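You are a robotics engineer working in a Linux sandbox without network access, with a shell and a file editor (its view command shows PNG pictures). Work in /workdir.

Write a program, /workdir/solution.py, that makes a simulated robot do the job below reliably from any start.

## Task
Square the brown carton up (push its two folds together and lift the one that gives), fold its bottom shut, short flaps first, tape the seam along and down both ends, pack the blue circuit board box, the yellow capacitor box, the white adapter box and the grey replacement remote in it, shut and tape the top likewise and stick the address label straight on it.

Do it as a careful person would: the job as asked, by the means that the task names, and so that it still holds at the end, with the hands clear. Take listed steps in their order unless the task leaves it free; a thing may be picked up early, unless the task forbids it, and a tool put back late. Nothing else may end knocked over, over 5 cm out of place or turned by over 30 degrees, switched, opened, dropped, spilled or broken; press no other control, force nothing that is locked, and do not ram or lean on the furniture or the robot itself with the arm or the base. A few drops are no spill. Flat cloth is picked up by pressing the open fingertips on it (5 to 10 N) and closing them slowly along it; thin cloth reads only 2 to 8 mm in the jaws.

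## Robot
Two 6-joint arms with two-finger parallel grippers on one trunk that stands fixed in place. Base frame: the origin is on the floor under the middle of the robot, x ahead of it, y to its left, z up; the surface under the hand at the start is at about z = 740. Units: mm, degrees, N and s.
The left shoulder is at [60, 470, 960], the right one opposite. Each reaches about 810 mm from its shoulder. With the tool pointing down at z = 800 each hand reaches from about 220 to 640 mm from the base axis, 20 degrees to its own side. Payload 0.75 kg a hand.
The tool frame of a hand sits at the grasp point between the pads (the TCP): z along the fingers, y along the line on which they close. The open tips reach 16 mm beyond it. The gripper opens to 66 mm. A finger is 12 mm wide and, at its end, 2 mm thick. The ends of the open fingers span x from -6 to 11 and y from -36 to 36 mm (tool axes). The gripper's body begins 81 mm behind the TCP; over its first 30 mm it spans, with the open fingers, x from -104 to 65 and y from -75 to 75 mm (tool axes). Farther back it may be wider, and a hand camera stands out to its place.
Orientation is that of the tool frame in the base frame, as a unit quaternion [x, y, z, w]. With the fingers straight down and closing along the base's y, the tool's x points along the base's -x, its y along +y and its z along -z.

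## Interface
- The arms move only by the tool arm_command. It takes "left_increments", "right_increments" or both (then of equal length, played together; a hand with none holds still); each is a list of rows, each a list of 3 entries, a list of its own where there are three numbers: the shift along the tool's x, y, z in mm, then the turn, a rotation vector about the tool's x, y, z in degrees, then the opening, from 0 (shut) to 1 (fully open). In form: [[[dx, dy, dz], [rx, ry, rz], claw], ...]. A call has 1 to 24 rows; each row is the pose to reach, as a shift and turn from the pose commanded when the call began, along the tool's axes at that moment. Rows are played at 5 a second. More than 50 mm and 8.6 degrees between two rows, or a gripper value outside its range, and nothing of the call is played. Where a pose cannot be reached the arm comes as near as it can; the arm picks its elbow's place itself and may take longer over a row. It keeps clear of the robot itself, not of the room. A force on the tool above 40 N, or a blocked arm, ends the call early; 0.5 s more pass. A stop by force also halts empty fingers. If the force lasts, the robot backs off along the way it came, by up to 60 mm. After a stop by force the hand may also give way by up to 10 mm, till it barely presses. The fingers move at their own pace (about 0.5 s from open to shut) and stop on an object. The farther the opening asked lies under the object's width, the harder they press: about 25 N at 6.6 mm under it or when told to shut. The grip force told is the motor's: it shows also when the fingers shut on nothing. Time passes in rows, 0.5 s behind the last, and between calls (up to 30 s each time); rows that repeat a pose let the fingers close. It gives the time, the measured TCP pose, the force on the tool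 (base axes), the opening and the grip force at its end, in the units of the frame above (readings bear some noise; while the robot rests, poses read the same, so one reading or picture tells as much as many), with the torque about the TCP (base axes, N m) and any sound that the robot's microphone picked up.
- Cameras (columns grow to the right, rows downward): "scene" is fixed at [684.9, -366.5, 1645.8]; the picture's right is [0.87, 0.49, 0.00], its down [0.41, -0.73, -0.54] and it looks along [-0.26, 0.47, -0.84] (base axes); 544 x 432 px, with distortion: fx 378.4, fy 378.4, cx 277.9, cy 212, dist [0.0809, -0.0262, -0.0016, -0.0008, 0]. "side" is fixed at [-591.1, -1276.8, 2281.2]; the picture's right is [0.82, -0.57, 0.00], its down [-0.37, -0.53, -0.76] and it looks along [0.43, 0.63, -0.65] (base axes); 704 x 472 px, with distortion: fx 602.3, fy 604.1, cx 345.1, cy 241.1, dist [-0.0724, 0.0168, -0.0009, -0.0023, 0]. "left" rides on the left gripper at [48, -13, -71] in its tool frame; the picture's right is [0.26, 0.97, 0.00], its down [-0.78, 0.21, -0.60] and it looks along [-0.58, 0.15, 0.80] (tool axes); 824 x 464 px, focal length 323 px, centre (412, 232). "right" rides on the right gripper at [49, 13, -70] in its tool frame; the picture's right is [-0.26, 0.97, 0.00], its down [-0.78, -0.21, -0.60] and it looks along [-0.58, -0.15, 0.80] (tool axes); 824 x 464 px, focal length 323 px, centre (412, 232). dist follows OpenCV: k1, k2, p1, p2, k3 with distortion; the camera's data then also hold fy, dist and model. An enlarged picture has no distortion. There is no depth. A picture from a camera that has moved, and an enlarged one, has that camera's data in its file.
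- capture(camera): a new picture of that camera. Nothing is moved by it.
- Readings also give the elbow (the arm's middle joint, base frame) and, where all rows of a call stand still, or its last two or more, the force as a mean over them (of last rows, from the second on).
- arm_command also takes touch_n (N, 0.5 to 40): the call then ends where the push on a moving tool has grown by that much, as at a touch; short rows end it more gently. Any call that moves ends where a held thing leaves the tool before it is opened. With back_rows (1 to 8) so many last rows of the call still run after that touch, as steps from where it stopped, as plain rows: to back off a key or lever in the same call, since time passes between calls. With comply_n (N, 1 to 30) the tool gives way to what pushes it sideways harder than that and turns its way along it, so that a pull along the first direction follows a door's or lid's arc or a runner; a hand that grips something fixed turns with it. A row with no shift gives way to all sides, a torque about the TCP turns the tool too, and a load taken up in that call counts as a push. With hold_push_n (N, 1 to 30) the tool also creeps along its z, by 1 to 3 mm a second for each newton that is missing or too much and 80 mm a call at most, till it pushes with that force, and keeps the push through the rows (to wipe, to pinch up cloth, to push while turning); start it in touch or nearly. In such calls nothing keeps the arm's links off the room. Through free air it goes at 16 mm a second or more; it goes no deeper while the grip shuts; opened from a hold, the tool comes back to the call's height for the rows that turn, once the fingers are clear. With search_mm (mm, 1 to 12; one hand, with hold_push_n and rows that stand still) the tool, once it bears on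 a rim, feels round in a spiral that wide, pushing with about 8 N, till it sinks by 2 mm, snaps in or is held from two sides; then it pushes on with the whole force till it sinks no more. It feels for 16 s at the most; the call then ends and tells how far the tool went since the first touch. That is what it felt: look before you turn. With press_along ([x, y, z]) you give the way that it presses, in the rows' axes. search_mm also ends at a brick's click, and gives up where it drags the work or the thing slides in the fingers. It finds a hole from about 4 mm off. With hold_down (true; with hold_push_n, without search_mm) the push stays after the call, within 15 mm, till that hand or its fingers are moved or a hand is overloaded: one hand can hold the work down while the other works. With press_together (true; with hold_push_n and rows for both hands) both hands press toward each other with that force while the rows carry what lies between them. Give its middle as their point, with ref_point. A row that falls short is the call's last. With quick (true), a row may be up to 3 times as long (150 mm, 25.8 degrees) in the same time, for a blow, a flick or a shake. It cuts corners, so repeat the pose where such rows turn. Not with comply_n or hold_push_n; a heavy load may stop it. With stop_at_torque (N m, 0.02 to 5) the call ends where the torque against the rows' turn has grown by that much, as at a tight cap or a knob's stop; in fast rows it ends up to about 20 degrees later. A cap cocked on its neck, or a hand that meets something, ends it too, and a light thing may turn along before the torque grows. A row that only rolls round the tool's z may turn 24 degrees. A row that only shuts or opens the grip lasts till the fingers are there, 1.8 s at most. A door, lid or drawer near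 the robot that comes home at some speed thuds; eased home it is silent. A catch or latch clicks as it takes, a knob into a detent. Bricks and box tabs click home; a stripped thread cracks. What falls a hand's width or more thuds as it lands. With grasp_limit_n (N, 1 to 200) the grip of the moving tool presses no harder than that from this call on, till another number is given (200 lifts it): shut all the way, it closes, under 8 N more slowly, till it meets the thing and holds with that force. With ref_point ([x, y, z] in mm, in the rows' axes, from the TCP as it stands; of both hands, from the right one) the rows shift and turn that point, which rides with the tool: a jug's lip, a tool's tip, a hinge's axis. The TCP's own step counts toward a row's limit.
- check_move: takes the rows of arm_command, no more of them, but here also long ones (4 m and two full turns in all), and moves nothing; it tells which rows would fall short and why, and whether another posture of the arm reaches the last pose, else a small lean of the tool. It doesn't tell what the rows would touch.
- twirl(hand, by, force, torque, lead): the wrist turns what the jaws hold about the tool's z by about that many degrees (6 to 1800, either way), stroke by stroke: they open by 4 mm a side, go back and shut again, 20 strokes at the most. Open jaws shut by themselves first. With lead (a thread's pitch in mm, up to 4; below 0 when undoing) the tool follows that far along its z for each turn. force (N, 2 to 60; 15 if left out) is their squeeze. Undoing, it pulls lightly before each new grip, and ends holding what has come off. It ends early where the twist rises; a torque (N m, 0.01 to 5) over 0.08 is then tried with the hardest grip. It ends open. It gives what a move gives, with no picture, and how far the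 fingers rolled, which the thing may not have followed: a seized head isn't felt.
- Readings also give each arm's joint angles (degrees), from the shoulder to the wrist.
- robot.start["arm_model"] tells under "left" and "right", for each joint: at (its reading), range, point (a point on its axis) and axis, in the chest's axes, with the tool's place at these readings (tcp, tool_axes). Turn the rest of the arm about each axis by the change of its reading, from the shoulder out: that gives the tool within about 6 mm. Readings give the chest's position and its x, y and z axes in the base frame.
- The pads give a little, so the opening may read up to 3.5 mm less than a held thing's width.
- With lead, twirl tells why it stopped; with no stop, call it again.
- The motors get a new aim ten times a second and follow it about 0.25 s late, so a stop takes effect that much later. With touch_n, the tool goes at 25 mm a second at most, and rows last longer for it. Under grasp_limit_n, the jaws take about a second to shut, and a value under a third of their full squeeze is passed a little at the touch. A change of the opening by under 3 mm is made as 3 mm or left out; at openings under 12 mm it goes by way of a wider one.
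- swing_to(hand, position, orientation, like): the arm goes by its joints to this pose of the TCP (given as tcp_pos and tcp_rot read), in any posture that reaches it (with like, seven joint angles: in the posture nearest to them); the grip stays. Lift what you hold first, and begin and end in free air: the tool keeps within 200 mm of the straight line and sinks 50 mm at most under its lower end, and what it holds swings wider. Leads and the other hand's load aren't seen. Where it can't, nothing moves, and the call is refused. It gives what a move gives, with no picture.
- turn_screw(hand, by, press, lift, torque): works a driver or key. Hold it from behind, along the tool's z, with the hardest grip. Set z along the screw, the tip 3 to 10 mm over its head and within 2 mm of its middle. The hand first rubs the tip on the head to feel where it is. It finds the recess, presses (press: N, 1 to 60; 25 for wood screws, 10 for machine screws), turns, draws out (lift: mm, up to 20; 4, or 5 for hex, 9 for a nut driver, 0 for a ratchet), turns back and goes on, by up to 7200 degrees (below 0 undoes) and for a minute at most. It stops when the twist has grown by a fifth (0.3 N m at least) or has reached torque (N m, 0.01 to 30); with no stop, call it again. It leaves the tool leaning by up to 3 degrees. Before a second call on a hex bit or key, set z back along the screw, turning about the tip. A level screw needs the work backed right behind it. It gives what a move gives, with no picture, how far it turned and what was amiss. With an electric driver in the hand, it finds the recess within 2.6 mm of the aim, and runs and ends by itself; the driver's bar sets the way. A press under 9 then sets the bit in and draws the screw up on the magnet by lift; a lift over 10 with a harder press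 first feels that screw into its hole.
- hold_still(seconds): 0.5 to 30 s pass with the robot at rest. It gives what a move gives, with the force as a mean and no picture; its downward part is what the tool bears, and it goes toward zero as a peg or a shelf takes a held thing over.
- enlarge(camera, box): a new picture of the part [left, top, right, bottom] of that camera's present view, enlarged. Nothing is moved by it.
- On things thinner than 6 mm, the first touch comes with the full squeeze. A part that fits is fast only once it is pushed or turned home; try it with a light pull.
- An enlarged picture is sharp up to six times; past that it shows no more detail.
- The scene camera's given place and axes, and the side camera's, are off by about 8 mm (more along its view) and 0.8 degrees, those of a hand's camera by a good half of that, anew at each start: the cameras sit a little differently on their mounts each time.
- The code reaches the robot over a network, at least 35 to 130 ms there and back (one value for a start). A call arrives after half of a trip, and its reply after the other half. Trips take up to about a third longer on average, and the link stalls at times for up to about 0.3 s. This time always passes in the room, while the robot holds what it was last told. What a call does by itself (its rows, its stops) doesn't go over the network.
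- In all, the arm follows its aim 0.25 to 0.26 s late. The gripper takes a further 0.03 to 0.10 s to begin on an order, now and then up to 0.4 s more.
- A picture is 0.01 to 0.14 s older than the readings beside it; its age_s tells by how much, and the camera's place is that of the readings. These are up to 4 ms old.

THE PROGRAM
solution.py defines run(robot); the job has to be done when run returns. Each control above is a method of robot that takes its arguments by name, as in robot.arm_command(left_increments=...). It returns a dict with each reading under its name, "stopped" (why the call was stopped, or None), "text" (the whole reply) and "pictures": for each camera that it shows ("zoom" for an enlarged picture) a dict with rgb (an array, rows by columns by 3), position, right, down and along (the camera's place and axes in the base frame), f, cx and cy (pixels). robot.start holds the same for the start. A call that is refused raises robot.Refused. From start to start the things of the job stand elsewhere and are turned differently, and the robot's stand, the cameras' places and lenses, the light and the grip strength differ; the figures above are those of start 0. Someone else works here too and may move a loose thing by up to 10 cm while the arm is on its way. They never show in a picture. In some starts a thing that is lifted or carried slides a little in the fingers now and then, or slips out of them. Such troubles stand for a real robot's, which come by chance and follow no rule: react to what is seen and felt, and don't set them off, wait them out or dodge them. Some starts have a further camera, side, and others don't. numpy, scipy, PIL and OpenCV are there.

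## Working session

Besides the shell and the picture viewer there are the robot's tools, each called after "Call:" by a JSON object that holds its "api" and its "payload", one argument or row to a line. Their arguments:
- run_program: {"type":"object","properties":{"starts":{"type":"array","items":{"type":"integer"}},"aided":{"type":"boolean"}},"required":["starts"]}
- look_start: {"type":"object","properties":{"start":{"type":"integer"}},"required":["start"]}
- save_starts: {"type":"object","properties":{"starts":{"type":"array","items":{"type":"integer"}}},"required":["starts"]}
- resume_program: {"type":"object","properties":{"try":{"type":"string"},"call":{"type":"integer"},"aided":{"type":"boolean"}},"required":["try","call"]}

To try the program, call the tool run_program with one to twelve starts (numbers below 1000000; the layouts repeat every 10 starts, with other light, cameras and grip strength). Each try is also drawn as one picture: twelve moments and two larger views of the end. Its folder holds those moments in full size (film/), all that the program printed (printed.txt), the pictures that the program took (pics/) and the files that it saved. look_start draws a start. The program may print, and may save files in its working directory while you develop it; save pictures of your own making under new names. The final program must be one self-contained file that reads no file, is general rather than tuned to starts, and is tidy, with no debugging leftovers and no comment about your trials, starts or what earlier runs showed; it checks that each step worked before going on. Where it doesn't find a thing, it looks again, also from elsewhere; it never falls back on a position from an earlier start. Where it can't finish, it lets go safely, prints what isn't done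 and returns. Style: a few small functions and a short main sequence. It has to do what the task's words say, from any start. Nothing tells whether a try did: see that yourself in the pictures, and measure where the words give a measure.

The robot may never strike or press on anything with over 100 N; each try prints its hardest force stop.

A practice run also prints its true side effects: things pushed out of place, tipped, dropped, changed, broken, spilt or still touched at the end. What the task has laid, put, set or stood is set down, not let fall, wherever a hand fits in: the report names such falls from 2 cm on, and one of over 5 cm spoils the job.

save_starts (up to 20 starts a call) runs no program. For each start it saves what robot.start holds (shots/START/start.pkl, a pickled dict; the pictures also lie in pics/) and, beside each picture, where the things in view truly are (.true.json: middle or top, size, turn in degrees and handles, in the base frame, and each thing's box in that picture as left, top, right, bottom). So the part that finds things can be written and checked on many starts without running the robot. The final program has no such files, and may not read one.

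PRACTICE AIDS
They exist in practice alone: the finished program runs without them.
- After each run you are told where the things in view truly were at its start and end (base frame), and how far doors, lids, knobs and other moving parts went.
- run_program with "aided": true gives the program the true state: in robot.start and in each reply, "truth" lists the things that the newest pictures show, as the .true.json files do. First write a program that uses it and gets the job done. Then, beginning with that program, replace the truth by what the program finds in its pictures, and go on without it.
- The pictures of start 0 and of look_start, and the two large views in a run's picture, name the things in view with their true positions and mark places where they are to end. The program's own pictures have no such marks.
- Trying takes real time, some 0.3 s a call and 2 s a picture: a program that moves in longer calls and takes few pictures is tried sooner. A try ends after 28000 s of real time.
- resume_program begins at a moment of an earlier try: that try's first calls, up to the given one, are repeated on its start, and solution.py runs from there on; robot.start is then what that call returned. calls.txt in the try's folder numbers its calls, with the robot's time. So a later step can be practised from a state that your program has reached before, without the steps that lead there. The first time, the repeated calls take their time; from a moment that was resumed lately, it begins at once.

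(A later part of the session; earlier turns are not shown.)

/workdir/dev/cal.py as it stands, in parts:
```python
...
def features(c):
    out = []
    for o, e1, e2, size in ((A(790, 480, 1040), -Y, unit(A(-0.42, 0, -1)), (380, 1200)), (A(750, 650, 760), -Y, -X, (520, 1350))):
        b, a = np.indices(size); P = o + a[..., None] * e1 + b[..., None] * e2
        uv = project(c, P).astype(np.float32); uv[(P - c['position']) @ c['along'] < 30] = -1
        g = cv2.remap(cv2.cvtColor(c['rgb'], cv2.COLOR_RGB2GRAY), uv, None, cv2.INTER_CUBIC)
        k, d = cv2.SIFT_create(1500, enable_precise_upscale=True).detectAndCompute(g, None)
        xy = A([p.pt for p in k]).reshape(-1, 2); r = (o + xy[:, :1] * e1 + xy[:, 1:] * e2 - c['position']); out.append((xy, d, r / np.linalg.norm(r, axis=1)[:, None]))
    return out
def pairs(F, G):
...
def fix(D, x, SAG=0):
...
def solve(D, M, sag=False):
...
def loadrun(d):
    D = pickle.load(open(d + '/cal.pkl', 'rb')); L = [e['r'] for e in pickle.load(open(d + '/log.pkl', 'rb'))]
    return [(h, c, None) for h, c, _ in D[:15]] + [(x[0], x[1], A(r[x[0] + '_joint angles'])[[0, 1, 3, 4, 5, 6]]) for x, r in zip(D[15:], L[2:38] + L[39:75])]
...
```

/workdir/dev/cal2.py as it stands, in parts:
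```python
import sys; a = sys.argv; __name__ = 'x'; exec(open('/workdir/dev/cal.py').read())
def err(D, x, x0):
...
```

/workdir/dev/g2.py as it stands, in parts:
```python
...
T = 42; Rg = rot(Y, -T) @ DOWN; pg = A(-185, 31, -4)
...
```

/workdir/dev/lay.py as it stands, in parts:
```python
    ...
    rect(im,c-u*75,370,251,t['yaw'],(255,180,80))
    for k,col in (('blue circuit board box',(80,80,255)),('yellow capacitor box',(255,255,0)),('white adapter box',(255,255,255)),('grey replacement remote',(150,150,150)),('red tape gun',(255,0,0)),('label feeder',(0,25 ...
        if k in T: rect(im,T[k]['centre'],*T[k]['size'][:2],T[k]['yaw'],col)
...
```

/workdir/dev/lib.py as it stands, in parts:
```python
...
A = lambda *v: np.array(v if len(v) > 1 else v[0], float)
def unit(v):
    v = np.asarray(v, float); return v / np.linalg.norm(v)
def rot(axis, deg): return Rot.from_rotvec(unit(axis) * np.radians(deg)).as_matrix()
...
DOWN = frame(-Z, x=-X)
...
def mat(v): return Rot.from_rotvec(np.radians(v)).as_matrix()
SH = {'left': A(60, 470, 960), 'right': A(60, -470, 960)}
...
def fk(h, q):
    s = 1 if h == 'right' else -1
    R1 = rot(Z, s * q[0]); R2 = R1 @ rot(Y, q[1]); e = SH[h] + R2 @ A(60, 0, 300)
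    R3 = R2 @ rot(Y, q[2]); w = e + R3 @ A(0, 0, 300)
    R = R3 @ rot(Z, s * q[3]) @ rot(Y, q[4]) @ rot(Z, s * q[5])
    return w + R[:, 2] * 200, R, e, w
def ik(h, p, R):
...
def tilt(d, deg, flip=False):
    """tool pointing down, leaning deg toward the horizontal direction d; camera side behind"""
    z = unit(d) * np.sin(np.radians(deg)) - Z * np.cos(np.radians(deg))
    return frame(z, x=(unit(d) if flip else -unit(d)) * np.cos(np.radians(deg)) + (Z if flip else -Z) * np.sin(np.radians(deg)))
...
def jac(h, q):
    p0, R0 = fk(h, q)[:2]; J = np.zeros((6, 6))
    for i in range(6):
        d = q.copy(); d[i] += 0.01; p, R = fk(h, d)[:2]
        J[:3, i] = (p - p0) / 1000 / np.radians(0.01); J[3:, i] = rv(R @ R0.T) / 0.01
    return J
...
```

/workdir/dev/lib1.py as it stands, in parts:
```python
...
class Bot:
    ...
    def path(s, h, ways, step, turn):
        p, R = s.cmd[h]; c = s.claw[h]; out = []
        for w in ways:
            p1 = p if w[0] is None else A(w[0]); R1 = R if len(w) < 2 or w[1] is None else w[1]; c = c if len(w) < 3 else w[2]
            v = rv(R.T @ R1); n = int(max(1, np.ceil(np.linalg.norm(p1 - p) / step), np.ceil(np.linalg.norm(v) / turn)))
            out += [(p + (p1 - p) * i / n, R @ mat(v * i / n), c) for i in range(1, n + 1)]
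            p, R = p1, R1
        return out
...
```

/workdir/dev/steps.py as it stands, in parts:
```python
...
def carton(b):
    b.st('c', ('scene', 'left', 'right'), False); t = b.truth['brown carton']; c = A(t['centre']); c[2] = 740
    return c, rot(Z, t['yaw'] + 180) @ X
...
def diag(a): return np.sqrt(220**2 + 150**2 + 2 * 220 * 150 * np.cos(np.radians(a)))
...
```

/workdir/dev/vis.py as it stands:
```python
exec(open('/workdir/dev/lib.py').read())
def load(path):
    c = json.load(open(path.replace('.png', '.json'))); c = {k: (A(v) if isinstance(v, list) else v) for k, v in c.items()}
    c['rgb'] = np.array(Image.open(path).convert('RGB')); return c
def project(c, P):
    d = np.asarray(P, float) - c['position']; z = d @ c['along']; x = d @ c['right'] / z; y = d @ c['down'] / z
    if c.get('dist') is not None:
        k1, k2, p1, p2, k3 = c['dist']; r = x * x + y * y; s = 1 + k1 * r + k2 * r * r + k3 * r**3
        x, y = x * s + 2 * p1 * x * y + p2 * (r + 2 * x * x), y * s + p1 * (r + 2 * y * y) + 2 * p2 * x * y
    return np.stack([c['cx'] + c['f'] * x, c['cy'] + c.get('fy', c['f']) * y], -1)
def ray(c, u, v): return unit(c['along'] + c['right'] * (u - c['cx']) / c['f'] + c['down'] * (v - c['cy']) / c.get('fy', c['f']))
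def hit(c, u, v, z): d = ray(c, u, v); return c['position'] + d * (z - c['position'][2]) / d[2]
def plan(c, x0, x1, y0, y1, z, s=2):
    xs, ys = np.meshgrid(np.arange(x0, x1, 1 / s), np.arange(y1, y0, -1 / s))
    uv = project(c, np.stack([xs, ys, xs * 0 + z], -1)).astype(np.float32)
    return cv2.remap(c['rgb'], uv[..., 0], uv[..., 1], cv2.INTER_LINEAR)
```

View /tmp/m.png

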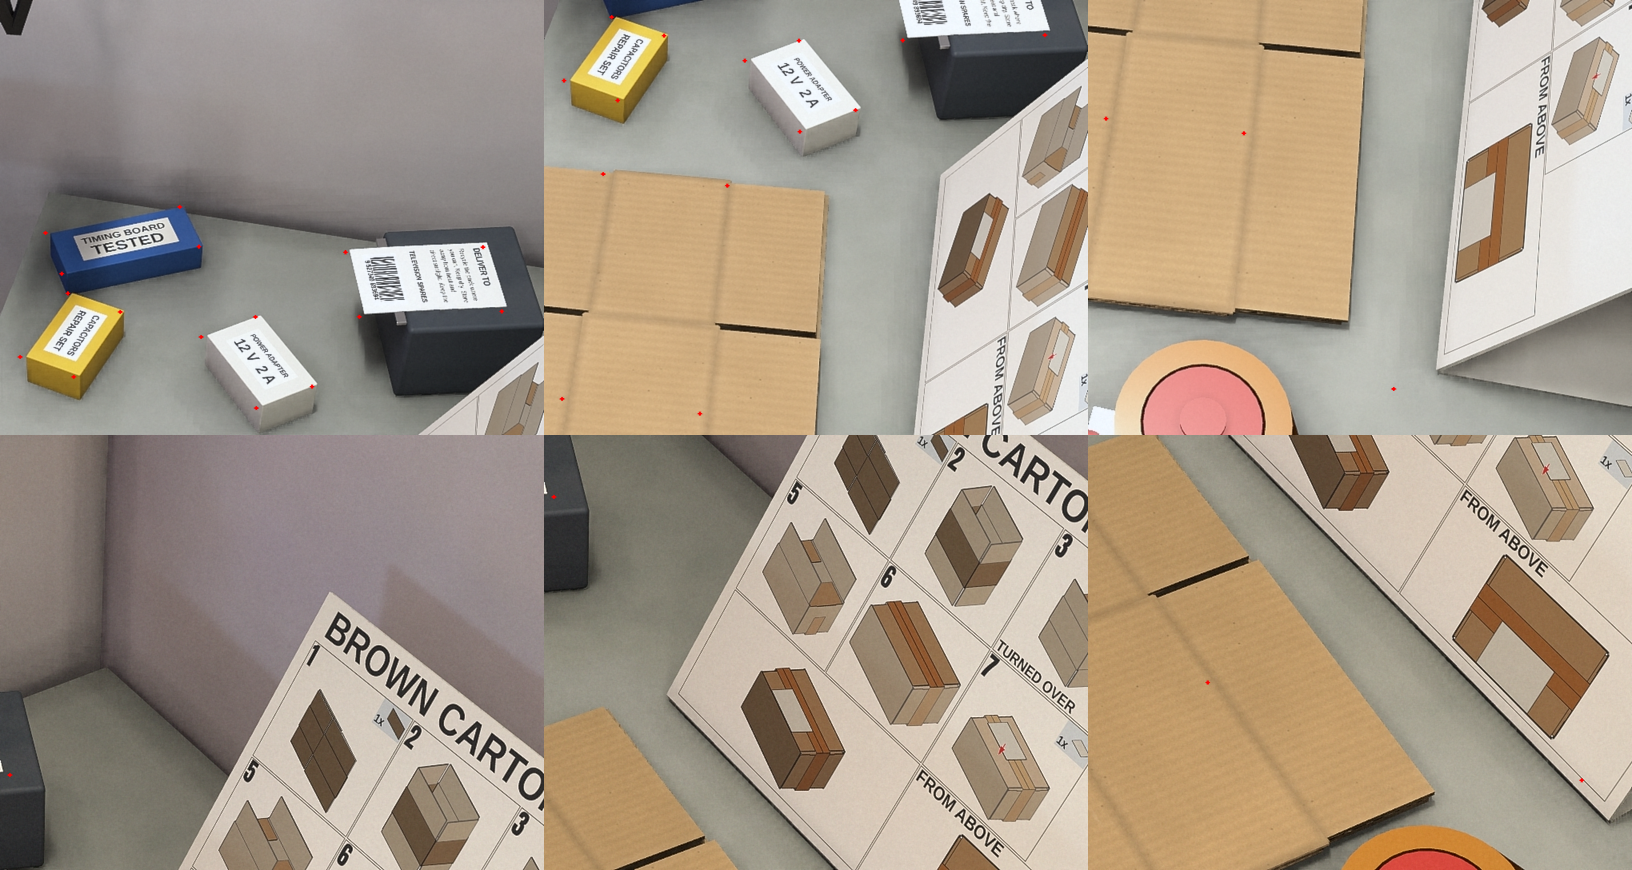

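```bash
cd /workdir/dev; cat > cal3.py <<'EOF'
import sys; a = sys.argv; __name__ = 'x'; exec(open('/workdir/dev/cal.py').read())
rows = []
for s in (3, 6):
    d = f'/workdir/runs/054_start{s}'; D = loadrun(d); x0 = np.load(d + '/x0.npy'); P, Rm = fix(D, x0); T = {t['name']: t for f in ('scene', 'side', 'left') for t in (json.load(open(g))['things'] if os.path.exists(g := f'/workdir/shots/{s}/pics/000_{f}.true.json') else [])} if (os := __import__('os')) else 0
    C = []
    for i, (h, c, q) in enumerate(D):
        c = dict(c); c['position'] = P[i]; C.append(c)
        for k in ('right', 'down', 'along'): c[k] = Rm[i] @ c[k]
    for name, z, size in (('brown carton', 752, (370, 251)), ('yellow capacitor box', 770, (85, 50))):
        t = T[name]; G = rot(Z, t['yaw']); c0 = A(t['centre']) + G @ A(75 * (z == 752), 0, 0); c0[2] = z; ims = []
        if z == 752: c0 = c0 + G @ A(185, 125.5, 0); size = (0, 0)
        a_, b_ = np.meshgrid(np.arange(-60, 60, .5), np.arange(60, -60, -.5)); Q = c0 + np.stack([a_, b_, 0 * a_], -1) @ G.T
        for i, c in enumerate(C):
            uv = project(c, Q).astype(np.float32); m = uv[120, 120]
            if (c0 - c['position']) @ c['along'] < 50 or not (20 < m[0] < c['rgb'].shape[1] - 20 and 20 < m[1] < (400 if i < 15 else 200)): continue
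            im = cv2.remap(c['rgb'], uv, None, cv2.INTER_CUBIC)
            if im[100:140, 100:140].mean() < 90: continue
            cv2.rectangle(im, (120 - size[0], 120 - size[1]), (120 + size[0] + 60 * (z == 752), 120 + size[1] + 60 * (z == 752)), (255, 0, 0), 1); cv2.putText(im, D[i][0], (3, 15), 0, .5, (255, 255, 0)); ims.append(im)
        ims = [ims[int(k)] for k in np.linspace(0, len(ims) - 1, 6)] if ims else [np.zeros((240, 240, 3), np.uint8)] * 6; rows.append(np.hstack(ims))
Image.fromarray(np.vstack(rows)).save('/tmp/m.png')
EOF
python3 cal3.py; python3 -c "
import pickle
for s in range(10):
    r=pickle.load(open(f'/workdir/shots/{s}/start.pkl','rb')); print(s, r['chest position'], r['arm_model']['left']['point'][1], r['arm_model']['right']['point'][1], r['pictures']['scene']['position'], r['pictures']['scene']['along'], round(r['pictures']['scene']['f']), 'side' in r['pictures'])"
```

```text
0 [0.0, -0.1, 959.9] [60.0, 470.0, 0.0] [60.0, -470.0, 0.0] [ 684.9 -366.5 1645.8] [-0.2641  0.469  -0.8428] 378 True
1 [-0.1, 0.1, 960.0] [60.0, 470.0, 0.0] [60.0, -470.0, 0.0] [ 561.1 -800.4 1779. ] [-0.0854  0.6812 -0.7271] 521 True
2 [-0.0, -0.1, 960.2] [60.0, 470.0, 0.0] [60.0, -470.0, 0.0] [ 772.  -530.9 1521.4] [-0.2917  0.6174 -0.7305] 380 True
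3 [-0.2, 0.1, 959.8] [60.0, 470.0, 0.0] [60.0, -470.0, 0.0] [ 568.  -472.3 1638.4] [-0.1315  0.5336 -0.8355] 366 True
4 [0.1, 0.0, 960.1] [60.0, 470.0, 0.0] [60.0, -470.0, 0.0] [ -65.  -409.  1555.7] [ 0.4764  0.5297 -0.7017] 469 True
5 [0.0, 0.0, 960.0] [60.0, 470.0, 0.0] [60.0, -470.0, 0.0] [ 214.6 -351.  1655.5] [ 0.163   0.5037 -0.8484] 417 True
6 [0.0, -0.1, 960.0] [60.0, 470.0, 0.0] [60.0, -470.0, 0.0] [  -6.8 -655.6 1846.2] [ 0.3756  0.5767 -0.7254] 582 True
7 [-0.0, -0.0, 960.0] [60.0, 470.0, 0.0] [60.0, -470.0, 0.0] [ 727.3 -874.  1699.2] [-0.1984  0.7189 -0.6662] 571 True
8 [0.1, 0.1, 959.9] [60.0, 470.0, 0.0] [60.0, -470.0, 0.0] [ 621.2 -542.7 1465.1] [-0.2052  0.6763 -0.7075] 410 True
9 [-0.1, -0.1, 960.0] [60.0, 470.0, 0.0] [60.0, -470.0, 0.0] [ 266.9 -643.  1424.5] [ 0.1995  0.7445 -0.6371] 397 True  File "/workdir/dev/cal3.py", line 4
    d = f'/workdir/runs/054_start{s}'; D = loadrun(d); x0 = np.load(d + '/x0.npy'); P, Rm = fix(D, x0); T = {t['name']: t for f in ('scene', 'side', 'left') for t in (json.load(open(g))['things'] if os.path.exists(g := f'/workdir/shots/{s}/pics/000_{f}.true.json') else [])} if (os := __import__('os')) else 0
                                                                                                                                                                                                                      ^^^^^^^^^^^^^^^^^^^^^^^^^^^^^^^^^^^^^^^^^^^^^^^^^
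SyntaxError: assignment expression cannot be used in a comprehension iterable expression
```

View /tmp/m.png

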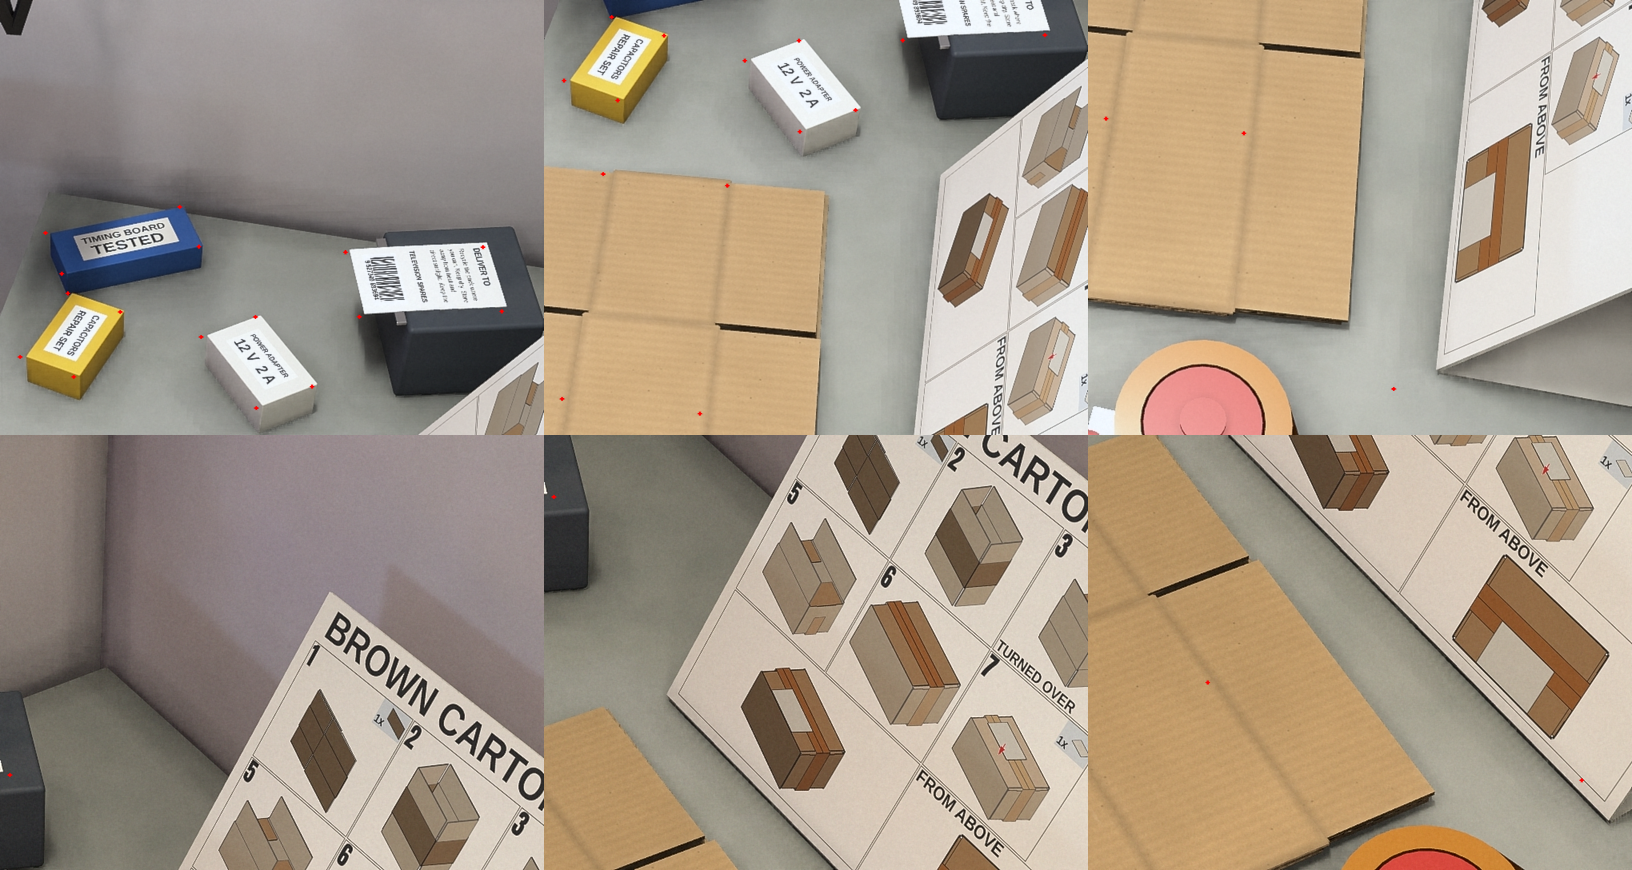

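```bash
cd /workdir/dev; python3 - <<'EOF'
s=open('cal3.py').read(); i=s.index("T = {t['name']"); j=s.index('\n',i)
s=s[:i]+"T = {t['name']: t for g in __import__('glob').glob(f'/workdir/shots/{s}/pics/*.true.json') for t in json.load(open(g))['things']}"+s[j:]
open('cal3.py','w').write(s)
EOF
python3 cal3.py
```

```text
(no output)
```

View /tmp/m.png

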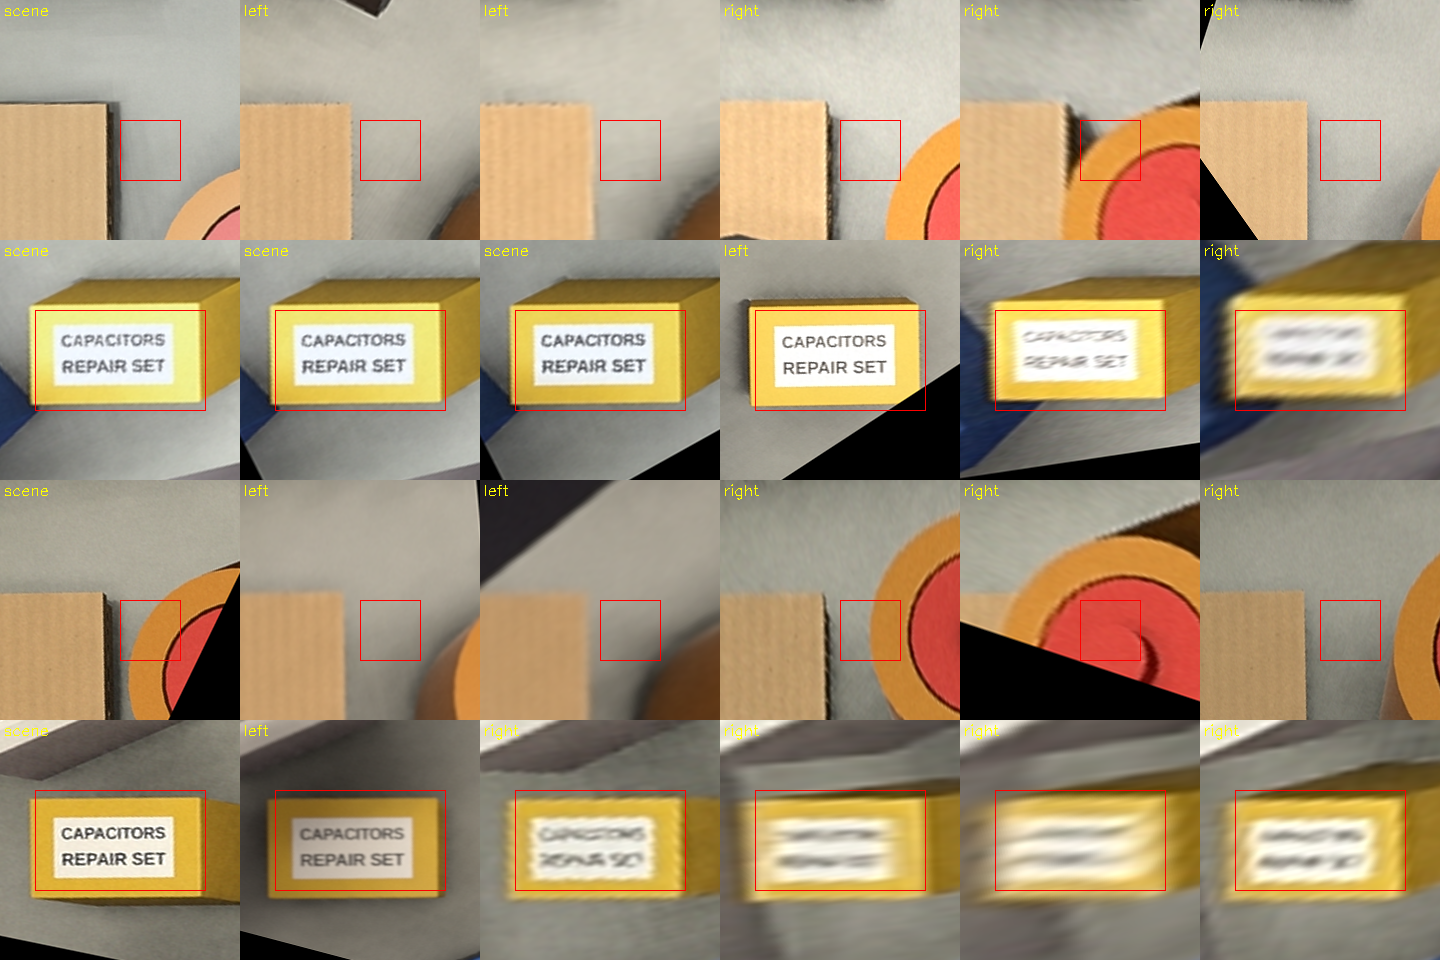

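```bash
cd /workdir/dev; cat > cal4.py <<'EOF'
import sys; a = sys.argv; __name__ = 'x'; exec(open('/workdir/dev/cal.py').read())
fix0 = fix
def fix(D, x):
    P, Rm = fix0(D, x[:30])
    for i, (h, c, q) in enumerate(D):
        if h == 'scene': continue
        v = x[30:38] if h == 'left' else x[38:46]; T = mat([v[3], v[4], 0]); p, R, e, w = fk(h, q)
        P[i] = SH[h] + v[:3] + T @ (P[i] - SH[h]) + unit(e - SH[h]) * v[5] + unit(w - e) * v[6] + R[:, 2] * 0; Rm[i] = T @ Rm[i]
    return P, Rm
SIG = np.r_[SIG, [3, 3, 3, .3, .3, 2, 2, 1] * 2]
d = a[1]; D = loadrun(d); M = pickle.load(open(d + '/pairs.pkl', 'rb')); np.set_printoptions(precision=2)
x, e, n = solve(D, {k: v[::8] for k, v in M.items()}); print(e, n, '\n', x[:12], '\n', x[12:24], '\n', x[24:30], '\n', x[30:38], x[38:])
EOF
export OMP_NUM_THREADS=1 OPENBLAS_NUM_THREADS=1; python3 cal4.py ../runs/054_start3 > /tmp/a & python3 cal4.py ../runs/054_start6 > /tmp/b; wait; cat /tmp/a /tmp/b
```

```text
0.17473404031726342 20655 
 [-0.38  0.05 -0.19  0.58 -0.97  2.17 -6.07  2.06  1.16 -0.13 -0.31 -0.03] 
 [-1.06 -0.36  0.07  3.87 -2.52  0.55 -3.6  -4.3  -5.64 -0.2  -0.03  0.06] 
 [5.26 0.53 3.86 0.35 0.68 0.64] 
 [ 0.61  2.11 -1.25 -0.03 -0.29  0.    0.19  0.  ] [-1.58 -2.21  0.54  0.17  0.09 -0.85  0.22  0.  ]
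0.1642136994281756 15963 
 [ 0.66 -0.23 -0.05 -3.58  0.79  1.97 -0.48 -2.93  4.61  0.    0.31  0.01] 
 [ 0.43  0.07  0.08 -0.03 -1.62 -1.86  2.1   0.06  0.08 -0.09  0.29 -0.07] 
 [ 5.13 -2.71  7.24 -0.15 -1.22  0.31] 
 [ 0.57 -1.68 -0.75  0.17  0.25 -0.41 -0.15 -0.  ] [-1.51  2.18 -0.58 -0.05 -0.11 -0.15  0.2   0.  ]
```

```bash
cd /workdir/dev
python3 - <<'EOF'
exec(open('/workdir/dev/vis.py').read())
import glob
rows=[]
for name,z,r in (('grey replacement remote',759,100),('white adapter box',774,80),('red tape gun',790,170)):
  ims=[]
  for s in range(20):
    T={t['name']:t for g in glob.glob(f'/workdir/shots/{s}/pics/*.true.json') for t in json.load(open(g))['things']}
    c=load(glob.glob(f'/workdir/shots/{s}/pics/*scene.png')[0])
    if name not in T: ims.append(np.zeros((150,150,3),np.uint8)); continue
    x,y,_=T[name]['centre']; ims.append(cv2.resize(plan(c,x-r,x+r,y-r,y+r,z,1),(150,150)))
  rows+= [np.hstack(ims[:10]),np.hstack(ims[10:])]
Image.fromarray(np.vstack(rows)).save('/tmp/m.png')
EOF
```

```text
(no output)
```

View /tmp/m.png

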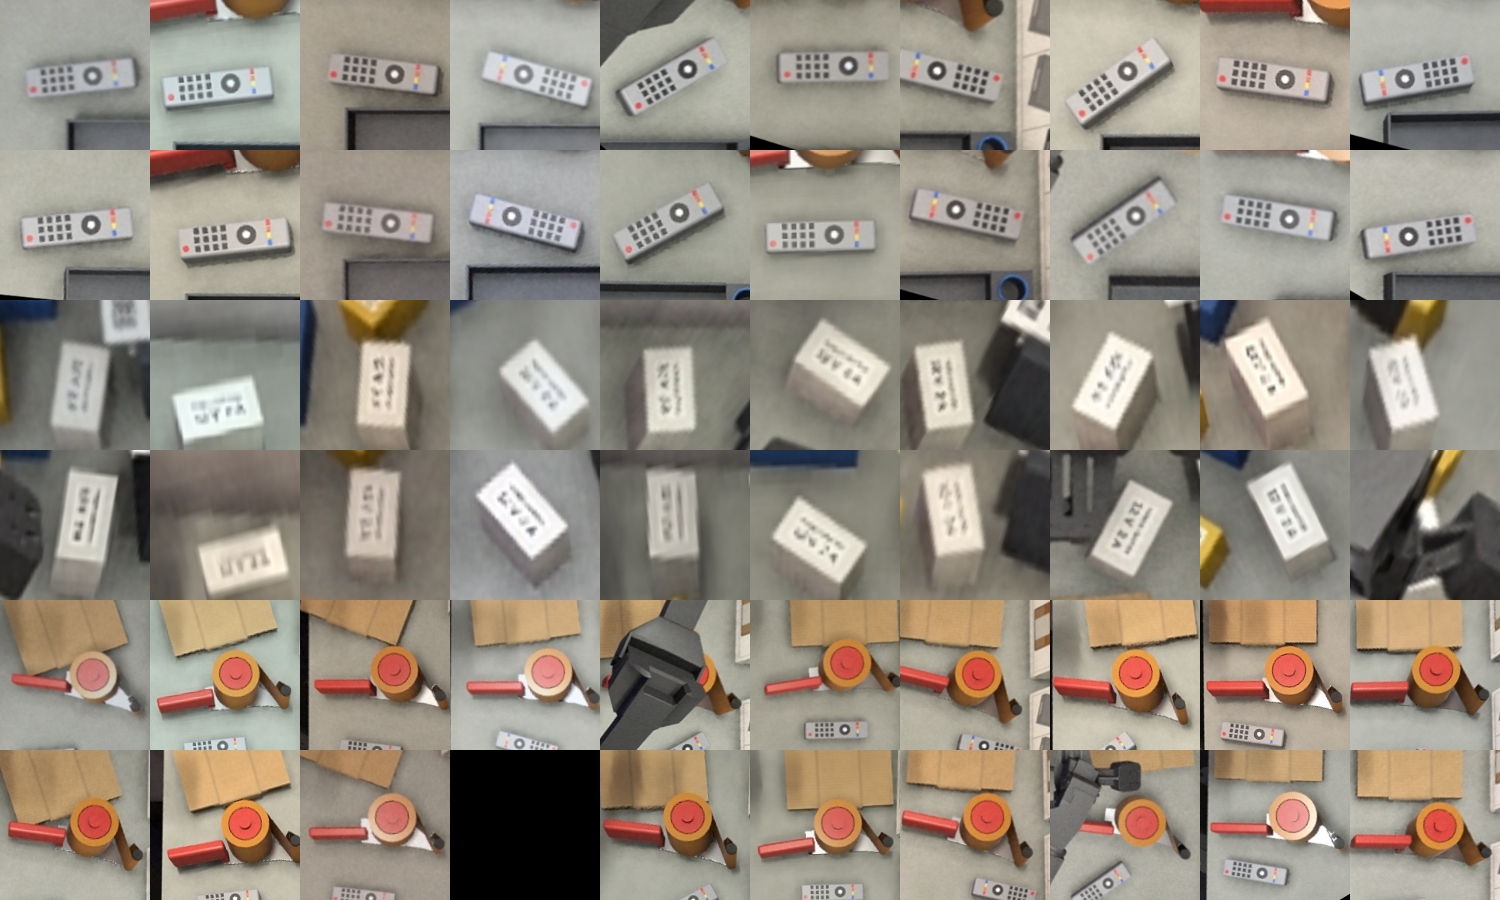

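```bash
cd /workdir/dev; cat > des.py <<'EOF'
exec(open('/workdir/dev/vis.py').read())
import glob
rng = np.random.default_rng(0); h = 'left'; C = []
LP = A([(690 + (z - 780) * .42, y, z) for y in np.linspace(-330, 330, 8) for z in (790, 870, 950)])
while len(C) < 1500:
    q = np.round(A(rng.uniform(5, 65), rng.uniform(-25, 45), rng.uniform(40, 130), rng.uniform(-110, 110), rng.uniform(25, 110), rng.uniform(-140, 140)) / 5) * 5
    p, R, e, w = fk(h, q)
    if not (280 < p[0] < 520 and 40 < p[1] < 430 and 920 < p[2] < 1120) or np.linalg.norm(w - SH[h]) > 560 or w[0] < 200 or w[0] > 520: continue
    if min((p + R @ A(x, y, -97))[2] for x in (-104, 65) for y in (-75, 75)) < 900: continue
    cam = p + R @ A(48, 0, -71); d = (LP - cam) @ R; zc = d @ A(-.6, 0, .8); u = d[:, 1] / zc; v = d @ A(-.8, 0, -.6) / zc
    vis = (zc > 150) & (np.abs(u) < 1.1) & (v > -0.62) & ((v < -0.3) | ((np.abs(u) < 0.3) & (v < 0.6)))
    if vis.sum() < 9 or vis[(np.abs(LP[:, 1]) < 200)].sum() < 6: continue
    C.append(q)
def Jf(q, cam):
    p, R = fk(h, q)[:2]; J = jac(h, q); J[:3] *= 17.45; sk = lambda v: np.cross(np.eye(3), v[:, None].T if 0 else v)
    B = np.block([[np.eye(3), (-sk(p - SH[h]) * .01745)[:, :2]], [np.zeros((3, 3)), np.eye(3)[:, :2]]]); M = np.block([[R, 0 * R], [0 * R, R]]) * cam
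    G = np.block([[np.eye(3), -sk(p - A(700, 0, 870)) * .01745], [0 * R, np.eye(3)]]); return np.c_[J, B, M, G]
sig = A([1, .3, .3, 3, 3, 3] + [2] * 3 + [.2] * 2 + [3] * 3 + [.3] * 3 + [100] * 6); w = A(1, 1, 1, 7, 7, 7)[:, None]
I = [(Jf(q, 1) * w).T @ (Jf(q, 1) * w) for q in C]; T = np.vstack([Jf(ik(h, p, R)[0], 0) * [[1], [1], [1], [3], [3], [3]] for p, R in ((A(420, 0, 800), tilt(-Y, 45)), (A(420, 400, 760), DOWN), (A(420, 100, 850), tilt(X, 60)), (A(400, 100, 780), DOWN))]); Q = T.T @ T / 4
S = list(range(10)); cost = lambda S: np.trace(Q @ np.linalg.inv(np.diag(sig**-2.) + sum(I[i] for i in S)))
for it in range(3):
    for k in range(10): S[k] = min((i for i in range(len(C)) if all(np.abs(C[i] - C[j]).max() > 24 for j in S[:k] + S[k + 1:])), key=lambda i: cost(S[:k] + [i] + S[k + 1:]))
print(np.sqrt(cost(S))); qs = sorted((C[i] for i in S), key=lambda q: q[3] + q[5] / 3)
for q in qs: print(q, fk(h, q)[0])
for s in range(20):
    T = {t['name']: t for g in glob.glob(f'/workdir/shots/{s}/pics/*.true.json') for t in json.load(open(g))['things']}; P = pickle.load(open(f'/workdir/shots/{s}/start.pkl', 'rb'))['pictures']
    c = load(glob.glob(f'/workdir/shots/{s}/pics/*scene.png')[0]); lg = lambda im: np.log(im.reshape(-1, 3) + 8.) @ A([[1, 0, 1 / 3], [-1, 1, 1 / 3], [0, -1, 1 / 3]])
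    t = lg(plan(c, 300, 640, -380, 560, 740, .25)); t = np.median(t[(np.abs(t[:, :2]).max(1) < .2) & (t[:, 2] > 4.3)], 0); x, y, _ = T['brown carton']['centre']
    print(s, (t * 100).round(), ((np.median(lg(plan(c, x - 40, x + 40, y - 40, y + 40, 750, 1)), 0) - t) * 100).round(), [(round(P[k]['f']), 'dist' in P[k], P[k]['rgb'].shape[1]) for k in ('left', 'right', 'scene')] if s < 5 or 'dist' in P['left'] else '')
EOF
python3 des.py
```

```text
1.2723805460065558
[  60.   10.  125. -105.   40.   60.] [395.1 137.9 948.1]
[  55.   30.   65.  -45.   55. -115.] [ 501.9   40.9 1038.3]
[ 60.  30.  60. -55.  85. -85.] [ 461.   101.8 1075.5]
[ 65.  15. 120. -80.  60. 120.] [382.4 182.1 930.1]
[ 65.  40.  65. -60.  80.  85.] [441.4  55.7 969.5]
[ 65.  35.  70. -40. 100.  40.] [360.  126.2 956.9]
[  5.  15.  75.   5.  90. -50.] [ 492.4  414.7 1035. ]
[   5.   10.  130.  105.   65. -125.] [437.5 261.2 980.6]
[ 5. 25. 90. 80. 90. 25.] [ 479.5  235.6 1048.3]
[ 10.  20. 115. 100.  95. -20.] [ 403.4  210.2 1046. ]
0 [ -1.   4. 498.] [19. 26. -8.] [(323, False, 824), (323, False, 824), (378, True, 544)]
1 [ -5.   5. 517.] [19. 25. -4.] [(323, False, 824), (323, False, 824), (521, True, 544)]Traceback (most recent call last):
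  File "/workdir/dev/des.py", line 28, in <module>
    t = lg(plan(c, 300, 640, -380, 560, 740, .25)); t = np.median(t[(np.abs(t[:, :2]).max(1) < .2) & (t[:, 2] > 4.3)], 0); x, y, _ = T['brown carton']['centre']
                                                                                                                                     ~^^^^^^^^^^^^^^^^
KeyError: 'brown carton'
```

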